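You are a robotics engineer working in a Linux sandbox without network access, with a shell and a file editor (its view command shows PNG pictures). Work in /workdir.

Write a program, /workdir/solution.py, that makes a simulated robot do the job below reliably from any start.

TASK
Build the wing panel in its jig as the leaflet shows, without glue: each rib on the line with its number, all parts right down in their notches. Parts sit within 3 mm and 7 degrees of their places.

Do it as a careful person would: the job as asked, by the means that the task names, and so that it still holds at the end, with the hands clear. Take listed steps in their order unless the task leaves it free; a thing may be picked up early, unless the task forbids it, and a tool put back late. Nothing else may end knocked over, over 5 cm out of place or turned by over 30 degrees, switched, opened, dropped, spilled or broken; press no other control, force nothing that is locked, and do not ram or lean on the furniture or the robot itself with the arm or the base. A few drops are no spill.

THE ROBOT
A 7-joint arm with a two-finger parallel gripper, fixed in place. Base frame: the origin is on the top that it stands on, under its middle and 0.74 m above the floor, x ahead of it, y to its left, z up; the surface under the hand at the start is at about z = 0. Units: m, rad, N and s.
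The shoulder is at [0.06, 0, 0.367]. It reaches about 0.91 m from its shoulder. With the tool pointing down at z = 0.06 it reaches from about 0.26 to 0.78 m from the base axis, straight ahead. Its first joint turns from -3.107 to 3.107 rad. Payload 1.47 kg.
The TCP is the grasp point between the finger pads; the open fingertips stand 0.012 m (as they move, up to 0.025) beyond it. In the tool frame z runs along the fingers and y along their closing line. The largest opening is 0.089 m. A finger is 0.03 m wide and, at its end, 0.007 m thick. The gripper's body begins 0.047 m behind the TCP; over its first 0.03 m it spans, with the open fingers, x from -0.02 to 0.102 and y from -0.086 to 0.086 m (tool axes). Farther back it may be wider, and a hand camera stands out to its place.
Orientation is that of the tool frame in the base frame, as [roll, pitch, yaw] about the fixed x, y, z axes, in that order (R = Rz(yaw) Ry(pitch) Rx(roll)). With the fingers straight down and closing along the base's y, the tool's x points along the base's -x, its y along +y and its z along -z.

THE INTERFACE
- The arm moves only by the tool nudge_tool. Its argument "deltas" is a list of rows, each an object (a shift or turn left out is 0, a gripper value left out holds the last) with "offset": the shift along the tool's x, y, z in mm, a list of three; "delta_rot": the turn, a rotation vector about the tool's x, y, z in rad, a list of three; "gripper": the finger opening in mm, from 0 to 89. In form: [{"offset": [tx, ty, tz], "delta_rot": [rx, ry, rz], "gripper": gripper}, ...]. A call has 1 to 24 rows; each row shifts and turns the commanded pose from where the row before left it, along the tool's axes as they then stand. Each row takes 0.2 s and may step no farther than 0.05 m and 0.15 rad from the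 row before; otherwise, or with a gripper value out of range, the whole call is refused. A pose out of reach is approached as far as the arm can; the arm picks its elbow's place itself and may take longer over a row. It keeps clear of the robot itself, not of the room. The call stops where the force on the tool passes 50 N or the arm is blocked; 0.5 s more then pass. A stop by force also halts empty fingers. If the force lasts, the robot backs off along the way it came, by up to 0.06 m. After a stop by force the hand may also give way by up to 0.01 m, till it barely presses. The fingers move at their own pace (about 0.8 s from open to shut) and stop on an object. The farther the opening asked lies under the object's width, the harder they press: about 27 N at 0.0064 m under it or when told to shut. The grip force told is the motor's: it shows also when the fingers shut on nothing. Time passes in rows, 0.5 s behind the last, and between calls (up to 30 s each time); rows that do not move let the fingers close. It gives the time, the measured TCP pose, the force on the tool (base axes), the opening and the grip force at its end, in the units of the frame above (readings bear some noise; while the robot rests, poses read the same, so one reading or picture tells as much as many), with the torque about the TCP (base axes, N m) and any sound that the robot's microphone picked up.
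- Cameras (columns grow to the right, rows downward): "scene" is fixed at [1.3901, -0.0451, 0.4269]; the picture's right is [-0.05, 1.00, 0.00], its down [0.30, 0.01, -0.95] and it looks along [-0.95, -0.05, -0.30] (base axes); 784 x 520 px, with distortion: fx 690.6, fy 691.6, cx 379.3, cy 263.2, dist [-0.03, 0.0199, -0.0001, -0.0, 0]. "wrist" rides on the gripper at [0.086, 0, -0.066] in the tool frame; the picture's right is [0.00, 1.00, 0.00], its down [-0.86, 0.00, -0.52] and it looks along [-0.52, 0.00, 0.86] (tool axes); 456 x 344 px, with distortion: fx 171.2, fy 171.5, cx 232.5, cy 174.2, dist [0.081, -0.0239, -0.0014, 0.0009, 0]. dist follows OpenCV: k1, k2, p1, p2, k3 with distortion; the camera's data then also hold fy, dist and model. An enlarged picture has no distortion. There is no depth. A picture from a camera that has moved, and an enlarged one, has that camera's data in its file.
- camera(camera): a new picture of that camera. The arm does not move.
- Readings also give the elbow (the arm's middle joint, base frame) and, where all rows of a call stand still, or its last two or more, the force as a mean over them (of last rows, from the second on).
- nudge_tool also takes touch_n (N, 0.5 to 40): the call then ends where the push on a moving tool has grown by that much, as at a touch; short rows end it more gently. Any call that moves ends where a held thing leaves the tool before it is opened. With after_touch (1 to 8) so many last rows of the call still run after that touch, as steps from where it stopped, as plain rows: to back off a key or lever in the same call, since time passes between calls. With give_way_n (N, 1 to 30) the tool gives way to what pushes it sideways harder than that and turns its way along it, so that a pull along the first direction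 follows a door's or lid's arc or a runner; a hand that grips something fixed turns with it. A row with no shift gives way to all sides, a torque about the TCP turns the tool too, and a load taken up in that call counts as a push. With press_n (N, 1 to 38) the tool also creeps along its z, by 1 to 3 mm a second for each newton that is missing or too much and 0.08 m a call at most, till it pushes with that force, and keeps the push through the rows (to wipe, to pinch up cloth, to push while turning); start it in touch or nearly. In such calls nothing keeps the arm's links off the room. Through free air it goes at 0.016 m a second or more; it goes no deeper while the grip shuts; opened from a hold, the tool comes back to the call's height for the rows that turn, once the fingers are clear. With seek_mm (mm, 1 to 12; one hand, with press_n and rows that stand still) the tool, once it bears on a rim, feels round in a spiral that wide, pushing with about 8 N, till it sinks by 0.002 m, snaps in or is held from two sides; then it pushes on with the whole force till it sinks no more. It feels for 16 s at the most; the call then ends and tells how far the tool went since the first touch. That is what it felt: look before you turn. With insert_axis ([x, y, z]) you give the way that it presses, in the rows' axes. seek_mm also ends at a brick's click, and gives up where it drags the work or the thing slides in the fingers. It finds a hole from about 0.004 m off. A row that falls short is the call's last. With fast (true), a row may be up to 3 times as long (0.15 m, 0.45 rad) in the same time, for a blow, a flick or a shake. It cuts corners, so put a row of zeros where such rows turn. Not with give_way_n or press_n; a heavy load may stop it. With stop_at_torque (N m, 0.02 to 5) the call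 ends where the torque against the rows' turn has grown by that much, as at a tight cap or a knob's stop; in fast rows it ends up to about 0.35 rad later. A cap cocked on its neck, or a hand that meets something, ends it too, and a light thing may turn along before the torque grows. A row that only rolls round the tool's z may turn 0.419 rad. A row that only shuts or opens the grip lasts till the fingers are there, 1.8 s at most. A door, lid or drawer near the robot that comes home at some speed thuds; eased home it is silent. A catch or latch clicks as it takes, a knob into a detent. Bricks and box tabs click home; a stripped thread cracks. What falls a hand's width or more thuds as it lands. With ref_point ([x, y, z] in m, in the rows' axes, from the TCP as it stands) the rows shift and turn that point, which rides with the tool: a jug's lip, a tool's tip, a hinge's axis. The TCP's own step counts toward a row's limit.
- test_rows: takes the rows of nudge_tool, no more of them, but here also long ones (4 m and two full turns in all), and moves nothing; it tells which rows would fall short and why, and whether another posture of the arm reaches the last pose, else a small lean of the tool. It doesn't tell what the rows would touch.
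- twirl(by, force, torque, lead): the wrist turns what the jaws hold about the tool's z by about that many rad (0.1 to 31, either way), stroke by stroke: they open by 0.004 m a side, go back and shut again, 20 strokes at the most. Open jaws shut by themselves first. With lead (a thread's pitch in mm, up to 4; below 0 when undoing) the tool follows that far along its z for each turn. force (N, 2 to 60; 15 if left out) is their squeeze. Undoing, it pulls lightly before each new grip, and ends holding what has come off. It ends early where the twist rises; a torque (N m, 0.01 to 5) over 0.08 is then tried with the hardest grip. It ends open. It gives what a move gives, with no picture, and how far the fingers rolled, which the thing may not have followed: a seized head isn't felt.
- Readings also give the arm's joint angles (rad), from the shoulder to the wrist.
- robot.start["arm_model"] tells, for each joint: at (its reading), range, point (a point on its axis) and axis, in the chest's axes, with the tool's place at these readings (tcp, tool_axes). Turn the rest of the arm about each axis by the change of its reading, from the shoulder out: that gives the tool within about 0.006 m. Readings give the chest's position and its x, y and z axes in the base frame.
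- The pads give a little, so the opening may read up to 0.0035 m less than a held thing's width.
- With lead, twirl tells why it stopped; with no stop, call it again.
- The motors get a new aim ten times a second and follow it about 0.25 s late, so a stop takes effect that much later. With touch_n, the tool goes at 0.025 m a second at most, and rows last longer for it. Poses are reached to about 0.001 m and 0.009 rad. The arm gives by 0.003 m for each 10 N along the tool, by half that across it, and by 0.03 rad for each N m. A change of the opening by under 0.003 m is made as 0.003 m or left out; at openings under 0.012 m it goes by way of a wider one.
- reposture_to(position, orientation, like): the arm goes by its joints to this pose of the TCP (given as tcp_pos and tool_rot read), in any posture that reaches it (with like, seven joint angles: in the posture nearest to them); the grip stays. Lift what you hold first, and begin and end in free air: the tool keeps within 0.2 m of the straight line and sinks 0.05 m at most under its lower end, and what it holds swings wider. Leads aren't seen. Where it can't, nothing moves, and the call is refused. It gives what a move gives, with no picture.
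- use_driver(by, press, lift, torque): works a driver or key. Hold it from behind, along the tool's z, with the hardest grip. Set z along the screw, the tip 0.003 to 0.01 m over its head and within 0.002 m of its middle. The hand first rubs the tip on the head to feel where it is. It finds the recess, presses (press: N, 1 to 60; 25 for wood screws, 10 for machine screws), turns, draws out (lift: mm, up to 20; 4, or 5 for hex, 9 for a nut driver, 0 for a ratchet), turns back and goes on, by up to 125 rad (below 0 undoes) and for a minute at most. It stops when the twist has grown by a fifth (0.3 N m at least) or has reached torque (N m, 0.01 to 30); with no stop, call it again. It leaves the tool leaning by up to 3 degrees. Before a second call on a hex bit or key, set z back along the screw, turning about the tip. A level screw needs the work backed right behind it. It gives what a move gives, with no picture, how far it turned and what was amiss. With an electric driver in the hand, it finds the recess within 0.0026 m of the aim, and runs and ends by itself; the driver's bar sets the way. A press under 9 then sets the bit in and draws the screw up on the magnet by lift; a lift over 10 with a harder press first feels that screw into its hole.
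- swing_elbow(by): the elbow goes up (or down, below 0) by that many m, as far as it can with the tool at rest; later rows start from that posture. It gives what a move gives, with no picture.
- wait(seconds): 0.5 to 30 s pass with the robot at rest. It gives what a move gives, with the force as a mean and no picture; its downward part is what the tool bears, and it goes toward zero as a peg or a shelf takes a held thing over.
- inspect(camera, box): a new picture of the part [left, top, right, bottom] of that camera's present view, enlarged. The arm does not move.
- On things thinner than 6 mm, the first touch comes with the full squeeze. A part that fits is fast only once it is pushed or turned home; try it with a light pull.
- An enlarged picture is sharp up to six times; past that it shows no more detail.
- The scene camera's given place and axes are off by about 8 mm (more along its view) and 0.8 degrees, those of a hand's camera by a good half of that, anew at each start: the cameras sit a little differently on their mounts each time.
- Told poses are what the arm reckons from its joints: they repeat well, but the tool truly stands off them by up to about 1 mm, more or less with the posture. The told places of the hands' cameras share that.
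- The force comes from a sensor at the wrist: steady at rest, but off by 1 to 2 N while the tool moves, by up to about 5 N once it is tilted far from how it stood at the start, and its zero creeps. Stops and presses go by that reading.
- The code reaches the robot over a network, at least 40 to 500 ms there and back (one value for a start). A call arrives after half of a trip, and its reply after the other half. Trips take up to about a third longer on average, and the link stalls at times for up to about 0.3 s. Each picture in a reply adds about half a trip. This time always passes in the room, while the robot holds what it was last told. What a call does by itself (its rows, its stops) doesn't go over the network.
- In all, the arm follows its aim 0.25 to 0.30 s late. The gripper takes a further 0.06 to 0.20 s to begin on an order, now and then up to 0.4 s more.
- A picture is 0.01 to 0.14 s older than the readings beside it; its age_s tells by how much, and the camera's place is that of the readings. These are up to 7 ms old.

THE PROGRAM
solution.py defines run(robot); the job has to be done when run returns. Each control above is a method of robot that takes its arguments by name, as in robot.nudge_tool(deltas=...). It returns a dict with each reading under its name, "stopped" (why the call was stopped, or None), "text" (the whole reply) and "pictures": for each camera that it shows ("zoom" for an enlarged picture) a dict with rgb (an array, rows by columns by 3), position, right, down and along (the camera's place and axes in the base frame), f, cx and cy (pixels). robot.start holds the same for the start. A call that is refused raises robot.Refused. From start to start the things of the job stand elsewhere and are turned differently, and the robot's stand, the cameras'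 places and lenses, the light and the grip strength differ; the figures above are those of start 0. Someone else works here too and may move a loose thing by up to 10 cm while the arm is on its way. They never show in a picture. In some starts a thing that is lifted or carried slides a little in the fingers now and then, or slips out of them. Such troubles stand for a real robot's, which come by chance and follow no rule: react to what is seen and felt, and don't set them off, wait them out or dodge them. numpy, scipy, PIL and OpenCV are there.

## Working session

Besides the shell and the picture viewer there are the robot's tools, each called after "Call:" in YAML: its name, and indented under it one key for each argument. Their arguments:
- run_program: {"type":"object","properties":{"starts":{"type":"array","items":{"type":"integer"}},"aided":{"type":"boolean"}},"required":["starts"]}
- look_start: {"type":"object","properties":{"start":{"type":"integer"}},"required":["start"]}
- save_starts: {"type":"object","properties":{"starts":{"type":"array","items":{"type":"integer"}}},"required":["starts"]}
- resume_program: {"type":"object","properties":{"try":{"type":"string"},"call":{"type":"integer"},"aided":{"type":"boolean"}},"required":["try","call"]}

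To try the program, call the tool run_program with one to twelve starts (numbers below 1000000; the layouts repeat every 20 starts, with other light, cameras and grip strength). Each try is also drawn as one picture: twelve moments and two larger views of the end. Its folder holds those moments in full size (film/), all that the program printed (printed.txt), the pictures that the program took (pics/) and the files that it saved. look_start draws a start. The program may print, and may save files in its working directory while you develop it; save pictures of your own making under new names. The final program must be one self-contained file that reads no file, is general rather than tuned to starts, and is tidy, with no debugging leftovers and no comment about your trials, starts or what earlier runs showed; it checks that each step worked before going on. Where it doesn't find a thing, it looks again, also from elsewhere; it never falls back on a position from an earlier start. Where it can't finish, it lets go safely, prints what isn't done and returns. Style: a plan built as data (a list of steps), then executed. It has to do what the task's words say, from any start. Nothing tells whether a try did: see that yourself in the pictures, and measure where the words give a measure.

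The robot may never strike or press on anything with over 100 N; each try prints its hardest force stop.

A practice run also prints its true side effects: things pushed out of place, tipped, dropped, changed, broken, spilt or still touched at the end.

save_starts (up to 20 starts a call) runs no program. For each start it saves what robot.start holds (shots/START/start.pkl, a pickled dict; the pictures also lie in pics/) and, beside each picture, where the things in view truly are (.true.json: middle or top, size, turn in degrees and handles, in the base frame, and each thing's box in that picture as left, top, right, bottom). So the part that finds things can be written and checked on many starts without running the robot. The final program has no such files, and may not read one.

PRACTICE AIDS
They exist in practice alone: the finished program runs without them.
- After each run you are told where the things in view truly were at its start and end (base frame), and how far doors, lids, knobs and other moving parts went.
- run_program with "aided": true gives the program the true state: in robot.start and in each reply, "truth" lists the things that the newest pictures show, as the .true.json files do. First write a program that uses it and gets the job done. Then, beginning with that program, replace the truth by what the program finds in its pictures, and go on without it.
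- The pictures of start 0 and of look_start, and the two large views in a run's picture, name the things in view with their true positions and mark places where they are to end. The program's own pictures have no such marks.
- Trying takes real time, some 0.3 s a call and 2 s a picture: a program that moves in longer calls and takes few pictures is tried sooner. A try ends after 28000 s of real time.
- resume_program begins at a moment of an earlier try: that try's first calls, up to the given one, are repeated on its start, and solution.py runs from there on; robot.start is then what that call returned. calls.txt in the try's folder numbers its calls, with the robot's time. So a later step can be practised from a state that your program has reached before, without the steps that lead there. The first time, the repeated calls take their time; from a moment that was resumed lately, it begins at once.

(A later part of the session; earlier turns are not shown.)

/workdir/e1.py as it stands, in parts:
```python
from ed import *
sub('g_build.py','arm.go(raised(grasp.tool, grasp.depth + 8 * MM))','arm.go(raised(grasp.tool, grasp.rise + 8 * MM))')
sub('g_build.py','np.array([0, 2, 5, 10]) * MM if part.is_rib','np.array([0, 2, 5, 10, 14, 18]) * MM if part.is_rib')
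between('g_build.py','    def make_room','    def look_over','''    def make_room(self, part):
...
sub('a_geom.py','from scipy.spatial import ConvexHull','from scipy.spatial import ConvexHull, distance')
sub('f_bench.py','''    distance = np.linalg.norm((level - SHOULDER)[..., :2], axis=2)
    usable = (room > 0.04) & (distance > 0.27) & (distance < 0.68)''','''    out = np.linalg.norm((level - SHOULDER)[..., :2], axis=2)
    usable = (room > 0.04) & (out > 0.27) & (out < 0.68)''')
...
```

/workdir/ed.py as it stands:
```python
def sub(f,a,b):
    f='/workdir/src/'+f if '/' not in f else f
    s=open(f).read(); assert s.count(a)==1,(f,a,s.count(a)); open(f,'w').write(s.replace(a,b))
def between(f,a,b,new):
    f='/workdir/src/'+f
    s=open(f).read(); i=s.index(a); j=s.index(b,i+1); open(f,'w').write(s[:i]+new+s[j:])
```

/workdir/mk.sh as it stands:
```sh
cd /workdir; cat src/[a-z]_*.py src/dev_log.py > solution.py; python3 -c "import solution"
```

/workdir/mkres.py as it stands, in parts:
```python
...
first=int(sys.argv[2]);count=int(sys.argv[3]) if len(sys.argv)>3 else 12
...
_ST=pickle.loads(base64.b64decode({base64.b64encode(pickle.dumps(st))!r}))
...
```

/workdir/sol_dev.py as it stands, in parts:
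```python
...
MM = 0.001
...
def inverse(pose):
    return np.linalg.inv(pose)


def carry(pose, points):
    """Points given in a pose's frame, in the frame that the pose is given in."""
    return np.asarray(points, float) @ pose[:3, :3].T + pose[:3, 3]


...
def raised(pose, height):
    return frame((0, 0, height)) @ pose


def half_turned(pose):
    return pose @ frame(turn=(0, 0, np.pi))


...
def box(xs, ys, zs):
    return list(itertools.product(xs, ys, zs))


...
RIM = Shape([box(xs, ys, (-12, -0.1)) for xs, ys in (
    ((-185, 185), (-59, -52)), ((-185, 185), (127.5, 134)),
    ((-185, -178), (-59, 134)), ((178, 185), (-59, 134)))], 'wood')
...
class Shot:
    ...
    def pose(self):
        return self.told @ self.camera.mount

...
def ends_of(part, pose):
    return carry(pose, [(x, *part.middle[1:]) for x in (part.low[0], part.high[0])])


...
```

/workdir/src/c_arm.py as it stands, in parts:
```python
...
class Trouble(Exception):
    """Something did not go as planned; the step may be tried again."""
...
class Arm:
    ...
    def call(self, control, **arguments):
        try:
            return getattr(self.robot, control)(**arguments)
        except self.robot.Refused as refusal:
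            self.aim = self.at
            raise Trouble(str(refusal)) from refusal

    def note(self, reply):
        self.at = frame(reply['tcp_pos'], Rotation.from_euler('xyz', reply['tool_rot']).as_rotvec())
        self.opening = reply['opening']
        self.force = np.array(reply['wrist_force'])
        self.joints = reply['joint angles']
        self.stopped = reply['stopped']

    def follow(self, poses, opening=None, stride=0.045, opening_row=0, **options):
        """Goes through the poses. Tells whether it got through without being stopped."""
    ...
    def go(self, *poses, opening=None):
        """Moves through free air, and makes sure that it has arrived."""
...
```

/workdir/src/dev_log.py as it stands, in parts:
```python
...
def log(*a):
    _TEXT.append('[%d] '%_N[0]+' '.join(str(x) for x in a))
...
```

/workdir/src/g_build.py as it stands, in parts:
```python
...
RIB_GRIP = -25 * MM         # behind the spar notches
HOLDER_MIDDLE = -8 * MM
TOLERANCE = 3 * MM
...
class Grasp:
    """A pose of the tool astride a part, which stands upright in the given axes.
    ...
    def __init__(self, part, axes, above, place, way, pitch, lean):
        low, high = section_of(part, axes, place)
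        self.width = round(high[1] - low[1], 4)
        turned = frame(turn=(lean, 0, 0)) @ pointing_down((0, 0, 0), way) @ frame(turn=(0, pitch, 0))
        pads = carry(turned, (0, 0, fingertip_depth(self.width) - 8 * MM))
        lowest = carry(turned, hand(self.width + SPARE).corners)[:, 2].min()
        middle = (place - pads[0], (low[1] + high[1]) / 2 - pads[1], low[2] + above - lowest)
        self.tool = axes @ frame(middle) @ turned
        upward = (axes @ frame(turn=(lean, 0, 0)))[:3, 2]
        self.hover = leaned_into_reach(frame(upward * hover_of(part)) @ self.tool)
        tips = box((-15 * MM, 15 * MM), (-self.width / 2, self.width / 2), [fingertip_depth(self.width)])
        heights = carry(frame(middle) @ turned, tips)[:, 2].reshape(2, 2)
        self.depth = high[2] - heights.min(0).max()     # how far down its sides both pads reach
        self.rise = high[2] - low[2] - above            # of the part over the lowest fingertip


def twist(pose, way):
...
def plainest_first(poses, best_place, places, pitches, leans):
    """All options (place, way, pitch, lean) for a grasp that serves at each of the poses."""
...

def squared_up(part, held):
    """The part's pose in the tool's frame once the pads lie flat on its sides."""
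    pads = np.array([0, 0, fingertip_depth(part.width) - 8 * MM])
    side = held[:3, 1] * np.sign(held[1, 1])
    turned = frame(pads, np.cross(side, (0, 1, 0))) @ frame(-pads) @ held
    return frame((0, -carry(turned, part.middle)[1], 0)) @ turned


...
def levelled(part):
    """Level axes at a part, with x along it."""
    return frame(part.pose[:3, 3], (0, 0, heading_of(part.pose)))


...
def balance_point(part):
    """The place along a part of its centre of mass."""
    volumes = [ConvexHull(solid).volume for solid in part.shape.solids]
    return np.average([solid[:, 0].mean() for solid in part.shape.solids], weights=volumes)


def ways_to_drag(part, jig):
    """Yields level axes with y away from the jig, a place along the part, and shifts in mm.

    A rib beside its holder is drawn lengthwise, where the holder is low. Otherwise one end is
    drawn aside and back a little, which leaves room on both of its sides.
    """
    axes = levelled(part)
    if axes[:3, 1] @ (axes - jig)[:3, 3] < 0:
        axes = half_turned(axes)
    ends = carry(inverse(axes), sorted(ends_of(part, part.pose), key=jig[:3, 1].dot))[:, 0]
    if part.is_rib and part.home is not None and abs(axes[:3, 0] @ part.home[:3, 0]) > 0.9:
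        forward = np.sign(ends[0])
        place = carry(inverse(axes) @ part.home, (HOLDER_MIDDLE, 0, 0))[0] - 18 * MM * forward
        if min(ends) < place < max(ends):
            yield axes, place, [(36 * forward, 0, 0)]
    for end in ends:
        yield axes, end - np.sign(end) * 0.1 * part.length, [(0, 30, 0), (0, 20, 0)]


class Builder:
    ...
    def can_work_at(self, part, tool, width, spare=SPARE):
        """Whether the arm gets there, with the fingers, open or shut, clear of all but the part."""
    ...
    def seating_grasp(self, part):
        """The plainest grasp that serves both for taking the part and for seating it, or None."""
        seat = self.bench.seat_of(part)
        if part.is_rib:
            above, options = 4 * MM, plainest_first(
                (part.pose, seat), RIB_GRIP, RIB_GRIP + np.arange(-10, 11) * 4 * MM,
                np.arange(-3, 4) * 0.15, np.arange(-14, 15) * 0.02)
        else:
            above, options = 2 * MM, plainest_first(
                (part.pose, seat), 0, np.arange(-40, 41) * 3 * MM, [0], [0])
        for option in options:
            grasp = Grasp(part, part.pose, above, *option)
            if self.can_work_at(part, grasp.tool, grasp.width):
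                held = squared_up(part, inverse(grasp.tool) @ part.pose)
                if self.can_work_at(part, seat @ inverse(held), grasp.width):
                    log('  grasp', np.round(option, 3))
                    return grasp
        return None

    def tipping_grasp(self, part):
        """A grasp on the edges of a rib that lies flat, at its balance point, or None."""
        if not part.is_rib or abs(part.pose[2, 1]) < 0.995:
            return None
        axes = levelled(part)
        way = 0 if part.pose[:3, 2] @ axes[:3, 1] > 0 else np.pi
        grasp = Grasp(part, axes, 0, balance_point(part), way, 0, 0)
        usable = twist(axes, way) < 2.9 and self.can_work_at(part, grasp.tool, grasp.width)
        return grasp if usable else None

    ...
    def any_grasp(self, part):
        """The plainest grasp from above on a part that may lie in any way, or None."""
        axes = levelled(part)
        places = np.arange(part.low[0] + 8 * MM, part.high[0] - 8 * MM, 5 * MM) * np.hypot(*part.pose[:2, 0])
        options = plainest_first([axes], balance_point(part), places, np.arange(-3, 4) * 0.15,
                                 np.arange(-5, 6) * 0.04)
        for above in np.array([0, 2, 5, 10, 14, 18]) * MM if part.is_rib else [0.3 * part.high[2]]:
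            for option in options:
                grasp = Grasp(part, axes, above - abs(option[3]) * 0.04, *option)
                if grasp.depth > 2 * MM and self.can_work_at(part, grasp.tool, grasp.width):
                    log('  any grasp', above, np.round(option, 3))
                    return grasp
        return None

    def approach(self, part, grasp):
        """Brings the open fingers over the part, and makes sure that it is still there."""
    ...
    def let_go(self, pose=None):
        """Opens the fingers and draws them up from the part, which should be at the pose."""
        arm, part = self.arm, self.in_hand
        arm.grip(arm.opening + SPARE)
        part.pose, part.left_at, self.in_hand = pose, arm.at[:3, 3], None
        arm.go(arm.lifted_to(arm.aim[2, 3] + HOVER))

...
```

```bash
cd /workdir && cat > e2.py <<'E'
from ed import *
sub('g_build.py','''        tips = box((-15 * MM, 15 * MM), (-self.width / 2''','''        tips = box((-7 * MM, 7 * MM), (-self.width / 2''')
sub('g_build.py','''        self.rise = high[2] - low[2] - above            # of the part over the lowest fingertip
''','''        self.rise = high[2] - low[2] - above            # of the part over the lowest fingertip
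        self.lowest = carry(axes, (*middle[:2], low[2] + above))
''')
between('g_build.py','''        if part.is_rib:
            above, options = 4 * MM''','''    def tipping_grasp''','''        for option in seating_options(part, seat):
            grasp = Grasp(part, part.pose, *option)
            if grasp.depth > 5 * MM and self.can_work_at(part, grasp.tool, grasp.width):
                held = squared_up(part, inverse(grasp.tool) @ part.pose)
                if self.can_work_at(part, seat @ inverse(held), grasp.width):
                    log('  grasp', np.round(option, 3))
                    return grasp
        return None

''')
sub('g_build.py','''def squared_up(part, held):''','''def seating_options(part, seat):
    """Yields options (above, place, way, pitch, lean), the best first. A hand that leans far
    twists a rib in its slot, so a shallow grasp comes before that."""
    if part.is_rib:
        middle, places, pitches = RIB_GRIP, RIB_GRIP + np.arange(-10, 11) * 4 * MM, PITCHES
        kinds = ((4 * MM, 5), (13 * MM, 0), (4 * MM, 14))
    else:
        middle, places, pitches, kinds = 0, np.arange(-40, 41) * 3 * MM, [0], ((2 * MM, 0),)
    for above, steps in kinds:
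        leans = np.arange(-steps, steps + 1) * 0.02
        for option in plainest_first((part.pose, seat), middle, places, pitches, leans):
            yield above, *option


def squared_up(part, held):''')
sub('g_build.py','HOLDER_MIDDLE = ','PITCHES = np.arange(-3, 4) * 0.15\nHOLDER_MIDDLE = ')
between('g_build.py','''        options = plainest_first([axes], balance_point(part)''','''                    log('  any grasp\'''','''        options = plainest_first([axes], balance_point(part), places, PITCHES, np.arange(-5, 6) * 0.04)
        for above in np.array([-5, 0, 2, 5, 10, 14, 18]) * MM if part.is_rib else [0.3 * part.high[2]]:
            for option in options:
                grasp = Grasp(part, axes, above - abs(option[3]) * 0.04, *option)
                if (grasp.depth > 2 * MM and self.bench.height_of(grasp.lowest) > -2 * MM
                        and self.can_work_at(part, grasp.tool, grasp.width)):
''')
sub('f_bench.py','''    def find_jig(self):''','''    def height_of(self, point):
        """How high a point is over the plan or, beside the board, over the bench."""
        place = carry(inverse(self.jig), point)[:2]
        over_plan = np.all((place > RIM.corners.min(0)[:2]) & (place < RIM.corners.max(0)[:2]))
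        return point[2] - over_plan * self.jig[2, 3]

    def find_jig(self):''')
sub('c_arm.py','''    def press_down(self''','''    def weigh(self):
        """The upward force on the tool at rest."""
        self.note(self.call('wait', seconds=0.8))
        return self.force[2]

    def press_down(self''')
sub('g_build.py','''        self.approach(part, grasp)
        if fallen:''','''        self.approach(part, grasp)
        idle = arm.weigh()
        if fallen:''')
sub('g_build.py','''        if not arm.follow([grasp.hover], stride=0.008):
            raise Trouble(arm.stopped)
''','''        gripped = arm.aim
        if not arm.follow([grasp.hover], stride=0.008):
            raise Trouble(arm.stopped)
        load = idle - arm.weigh()
        log('  load', round(load, 2))
        if load > 0.8:
            self.bad_grasps.append(grasp.tool)
            arm.follow([gripped], touch_n=8)
            self.let_go(self.taken_from)
            raise Trouble(f'something else comes up with the {part.name}')
''')
between('g_build.py','def ways_to_drag(','class Builder','''def ways_to_drag(part, jig):
    """Yields level axes with y away from the jig, a place along the part, and shifts in mm.

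    A rib beside its holder is drawn lengthwise, where the holder is low. Otherwise the part is
    drawn aside and back a little, which leaves room on both of its sides.
    """
    axes = levelled(part)
    if axes[:3, 1] @ (axes - jig)[:3, 3] < 0:
        axes = half_turned(axes)
    ends = carry(inverse(axes), sorted(ends_of(part, part.pose), key=jig[:3, 1].dot))[:, 0]
    if part.is_rib and part.home is not None and abs(axes[:3, 0] @ part.home[:3, 0]) > 0.9:
        forward = np.sign(ends[0])
        place = carry(inverse(axes) @ part.home, (HOLDER_MIDDLE, 0, 0))[0] - 18 * MM * forward
        if min(ends) < place < max(ends):
            yield axes, place, [(36 * forward, 0, 0)]
    for place in [RIB_GRIP * axes[:3, 0] @ part.pose[:3, 0]] if part.is_rib else 0.8 * ends:
        yield axes, place, [(0, 30, 0), (0, 20, 0)]


''')
sub('g_build.py','''            for inner in np.array([9, 12, 15]) * MM:
''','''            for inner in max((high[1] - low[1]) / 2, 9 * MM) + np.array([0, 2, 4]) * MM:
''')
sub('g_build.py','''        arm.follow([raised(stroke[0], -2 * MM)], touch_n=3)
        arm.follow([arm.aim] * 8, press_n=4)
''','''        idle = arm.weigh()
        arm.go(raised(stroke[0], 1.5 * MM))
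        for _ in range(15):
            if arm.force[2] - idle < 2:
                arm.follow([raised(arm.aim, -0.3 * MM)])
''')
E
python3 e2.py; sh mk.sh; grep -n "depth" src/g_build.py | head -20;  cat > tmp/pre.py <<'E'
def prelude(b):
    for p in b.parts: p.home=_ST['parts'][p.name]
E
python3 mkres.py runs/044_start40 7 2 tmp/pre.py && python3 -c "import solution"
```

```text
42:        pads = carry(turned, (0, 0, fingertip_depth(self.width) - 8 * MM))
48:        tips = box((-7 * MM, 7 * MM), (-self.width / 2, self.width / 2), [fingertip_depth(self.width)])
50:        self.depth = high[2] - heights.min(0).max()     # how far down its sides both pads reach
66:    return raised(axes @ pointing_down(place, easier_way(axes)), fingertip_depth(0))
97:    pads = np.array([0, 0, fingertip_depth(part.width) - 8 * MM])
106:    return np.any((np.abs(x) < 10 * MM) & (z < fingertip_depth(part.width) - 1.5 * MM))
179:            if grasp.depth > 5 * MM and self.can_work_at(part, grasp.tool, grasp.width):
223:                if (grasp.depth > 2 * MM and self.bench.height_of(grasp.lowest) > -2 * MM
248:            astride = arm.press_down(raised(grasp.tool, MM), 3) < grasp.depth - 2.5 * MM
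320:        pads = frame((0, 0, fingertip_depth(part.width) - 4 * MM))
460:        put = pointing_down(spot[:3, 3] + (0, 0, fingertip_depth(part.width)), heading_of(spot))
```

Call:
resume_program:
  try: "044_start40"
  call: 418

```text
start 40: the program ran to its end; ended at 774 s after 138 calls; force stops 1, the hardest at 50 N; side effects: none; picture: runs/046_start40/film.png
truly, at the start (base frame, m): leading edge middle [0.612, -0.006, 0.019], turned 135.0 degrees; trailing edge middle [0.536, -0.082, 0.018], turned 135.0 degrees; spruce spar middle [0.587, -0.031, 0.016], turned 135.0 degrees; spruce spar middle [0.561, -0.056, 0.016], turned 135.0 degrees; wing rib middle [0.616, -0.375, 0.019], turned 132.0 degrees; wing rib middle [0.296, 0.086, 0.019], turned 157.0 degrees; wing rib middle [0.643, -0.396, 0.019], turned 132.0 degrees; wing rib middle [0.577, -0.318, 0.019], turned 132.0 degrees; wing rib middle [0.237, 0.121, 0.019], turned 157.0 degrees; wing rib middle [0.604, -0.339, 0.019], turned 132.0 degrees; wing rib middle [0.333, 0.087, 0.019], turned 157.0 degrees; wing rib middle [0.272, 0.116, 0.019], turned 157.0 degrees; leaflet middle [0.272, -0.338, 0.133], turned 138.0 degrees; glue bottle middle [0.403, -0.615, 0.088], turned 155.0 degrees
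truly, at the end (base frame, m): leading edge middle [0.476, -0.111, 0.019], turned 135.0 degrees; trailing edge middle [0.379, -0.208, 0.018], turned 127.0 degrees; spruce spar middle [0.588, -0.031, 0.016], turned 134.0 degrees; spruce spar middle [0.446, -0.141, 0.016], turned 135.0 degrees; wing rib middle [0.524, -0.271, 0.025], turned 135.0 degrees; wing rib middle [0.497, -0.239, 0.025], turned 135.0 degrees; wing rib middle [0.469, -0.208, 0.025], turned 135.0 degrees; wing rib middle [0.442, -0.175, 0.025], turned 135.0 degrees; wing rib middle [0.415, -0.144, 0.025], turned 135.0 degrees; wing rib middle [0.604, -0.34, 0.019], turned 132.0 degrees; wing rib middle [0.335, 0.086, 0.019], turned 157.0 degrees; wing rib middle [0.273, 0.116, 0.019], turned 157.0 degrees; leaflet middle [0.272, -0.338, 0.133], turned 138.0 degrees; rib holder middle [0.618, -0.35, 0.007], turned 132.0 degrees; stick rest middle [0.575, -0.043, 0.006], turned 134.0 degrees; rib holder middle [0.288, 0.107, 0.007], turned 157.0 degrees
Trying to seat the rib 5: the fingers did not close on the rib 5.
The wing panel is built.
```

```bash
cd /workdir && grep -v "ease\||\|refit\|over\|misfit" runs/046_start40/log.txt | cut -c1-110 | head -40; python3 mkres.py runs/044_start39 3 2 tmp/pre.py && python3 -c "import solution"
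```

```text
[1] rib 4
[6] rib 5
[16]   identify [0.408 0.007 0.018] rib 5 0.92
[16]   roll -90 [137. -76. -10.]
[16]   drag -0.024999987318204808 [(0, 30, 0), (0, 20, 0)]
[35]   identify [0.413 0.019 0.018] rib 5 0.92
[35]   roll -90 [136. -88. -10.]
[35]   any grasp 0.0 [-0.077  0.     0.3    0.   ]
[47]     ~ nudge_tool stopped in row 1: the force on the tool passed its limit at 50 N (the readings are from 
[47]   shut 0.0 [-0.3 -0.5 -3.4 -3.6 -5.   0.1] [ 0.  -0.8  3.8]
[49] TROUBLE the fingers did not close on the rib 5
[50] rib 5
[56]   roll -90 [136. -96. -10.]
[68]   shut 0.0248 [ 0.1 -0.2 -1.5  1.6 -2.   6.7] [-1.3 -1.1  3.8]
[70]   load 0.5
[74]   tipped 101.0 0.0041
[93]   neighbour top spar 0.02 1.0 [-0.8 -1.4  0.   1.  -0.1 -9. ]
[93]   identify [0.527 0.042 0.018] rib 6 0.53
[97]   identify [0.433 0.102 0.018] rib 5 0.95
[97]   roll 0 [ 180. -160.    0.]
[97]   grasp [ 0.004 -0.025  0.     0.     0.   ]
[102]   shut 0.0041 [-0.2 -0.7  0.6  4.6 -1.9 -0.9] [0.  0.4 0.9]
[104]   load 0.0
[107]   in hand 0.79 0 0 [ 0.8  0.  -2.6  0.   5.8  0. ]
[109]     ~ nudge_tool stopped in row 14: the force on the tool changed by as much as was asked; the commanded
```

Call:
resume_program:
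  try: "044_start39"
  call: 188

```text
start 39: the program ran to its end; ended at 469 s after 131 calls; force stops 0; side effects: none; picture: runs/047_start39/film.png
truly, at the start (base frame, m): leading edge middle [0.613, -0.009, 0.019], turned 137.0 degrees; trailing edge middle [0.539, -0.088, 0.018], turned 137.0 degrees; spruce spar middle [0.588, -0.035, 0.016], turned 137.0 degrees; spruce spar middle [0.564, -0.061, 0.016], turned 137.0 degrees; wing rib middle [0.65, -0.348, 0.019], turned 138.0 degrees; wing rib middle [0.328, 0.106, 0.019], turned 125.0 degrees; wing rib middle [0.679, -0.367, 0.019], turned 138.0 degrees; wing rib middle [0.605, -0.296, 0.019], turned 138.0 degrees; wing rib middle [0.296, 0.167, 0.019], turned 125.0 degrees; wing rib middle [0.635, -0.315, 0.019], turned 138.0 degrees; wing rib middle [0.359, 0.086, 0.019], turned 125.0 degrees; wing rib middle [0.323, 0.144, 0.019], turned 125.0 degrees; stick rest middle [0.576, -0.048, 0.006], turned 137.0 degrees; rib holder middle [0.331, 0.128, 0.007], turned 125.0 degrees; leaflet middle [0.273, -0.341, 0.133], turned 132.0 degrees
truly, at the end (base frame, m): leading edge middle [0.476, -0.111, 0.019], turned 135.0 degrees; trailing edge middle [0.379, -0.208, 0.018], turned 127.0 degrees; spruce spar middle [0.588, -0.035, 0.016], turned 137.0 degrees; spruce spar middle [0.446, -0.142, 0.016], turned 135.0 degrees; wing rib middle [0.525, -0.271, 0.025], turned 135.0 degrees; wing rib middle [0.328, 0.105, 0.019], turned 125.0 degrees; wing rib middle [0.681, -0.368, 0.019], turned 139.0 degrees; wing rib middle [0.607, -0.297, 0.019], turned 139.0 degrees; wing rib middle [0.292, 0.163, 0.019], turned 124.0 degrees; wing rib middle [0.637, -0.317, 0.019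], turned 139.0 degrees; wing rib middle [0.359, 0.086, 0.019], turned 125.0 degrees; wing rib middle [0.323, 0.143, 0.019], turned 125.0 degrees; leaflet middle [0.273, -0.341, 0.133], turned 132.0 degrees; stick rest middle [0.576, -0.048, 0.006], turned 137.0 degrees; rib holder middle [0.651, -0.325, 0.007], turned 139.0 degrees; glue bottle middle [0.403, -0.615, 0.088], turned 155.0 degrees
The wing panel is built.
```

```bash
cd /workdir && grep -v "ease\||\|refit\|over\|misfit" runs/047_start39/log.txt | cut -c1-110 | head -50
```

```text
[14] rib 1
[26]   neighbour rib 4 0.25 0.47 [ -0.5   0.9   0.  -21.4   0.1  18.5]
[26]   neighbour rib 6 0.13 0.84 [-0.1 -1.9  0.  -6.9  0.   9.3]
[26]   identify [ 0.609 -0.325  0.018] rib 1 0.73
[26]   neighbour rib 1 0.78 0.78 [-0.  -0.1 -0.  -1.1  0.  -0.5]
[26]   neighbour rib 4 0.52 0.61 [  0.   -0.5   0.1 -22.7   0.1  -2. ]
[26]   identify [ 0.606 -0.296  0.018] rib 5 0.78
[26]   roll -91 [-242.   15.    4.]
[26]   any grasp -0.005 [-0.095  0.     0.45   0.   ]
[38]   shut 0.0152 [-1.1  0.4  0.8 -1.6  2.   0. ] [-0.2  0.   0.3]
[40]   load 0.2
[43]     ~ nudge_tool stopped in row 14: the force on the tool changed by as much as was asked; the commanded 
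[51]   roll -90 [ 375. -169.  -10.]
[63]   shut 0.0243 [-0.3 -0.2 -1.4 -1.6  0.  -0.5] [-0.5  0.5  2.7]
[65]   load 0.3
[70]   tipped 101.0 0.004
[90]   identify [0.336 0.259 0.018] rib 1 0.97
[90]   roll 0 [ 360. -206.    2.]
[90]   grasp [ 0.004 -0.025  0.    -0.15   0.   ]
[95]   shut 0.004 [ 0.4 -0.9  0.4  1.4 -1.7 -1.1] [-0.7  0.9  0.1]
[97]   load 0.3
[100]   in hand 0.77 0 0 [ 0.1  0.  -1.5  0.   1.6  0. ]
[102]     ~ nudge_tool stopped in row 14: the force on the tool changed by as much as was asked; the commanded
```

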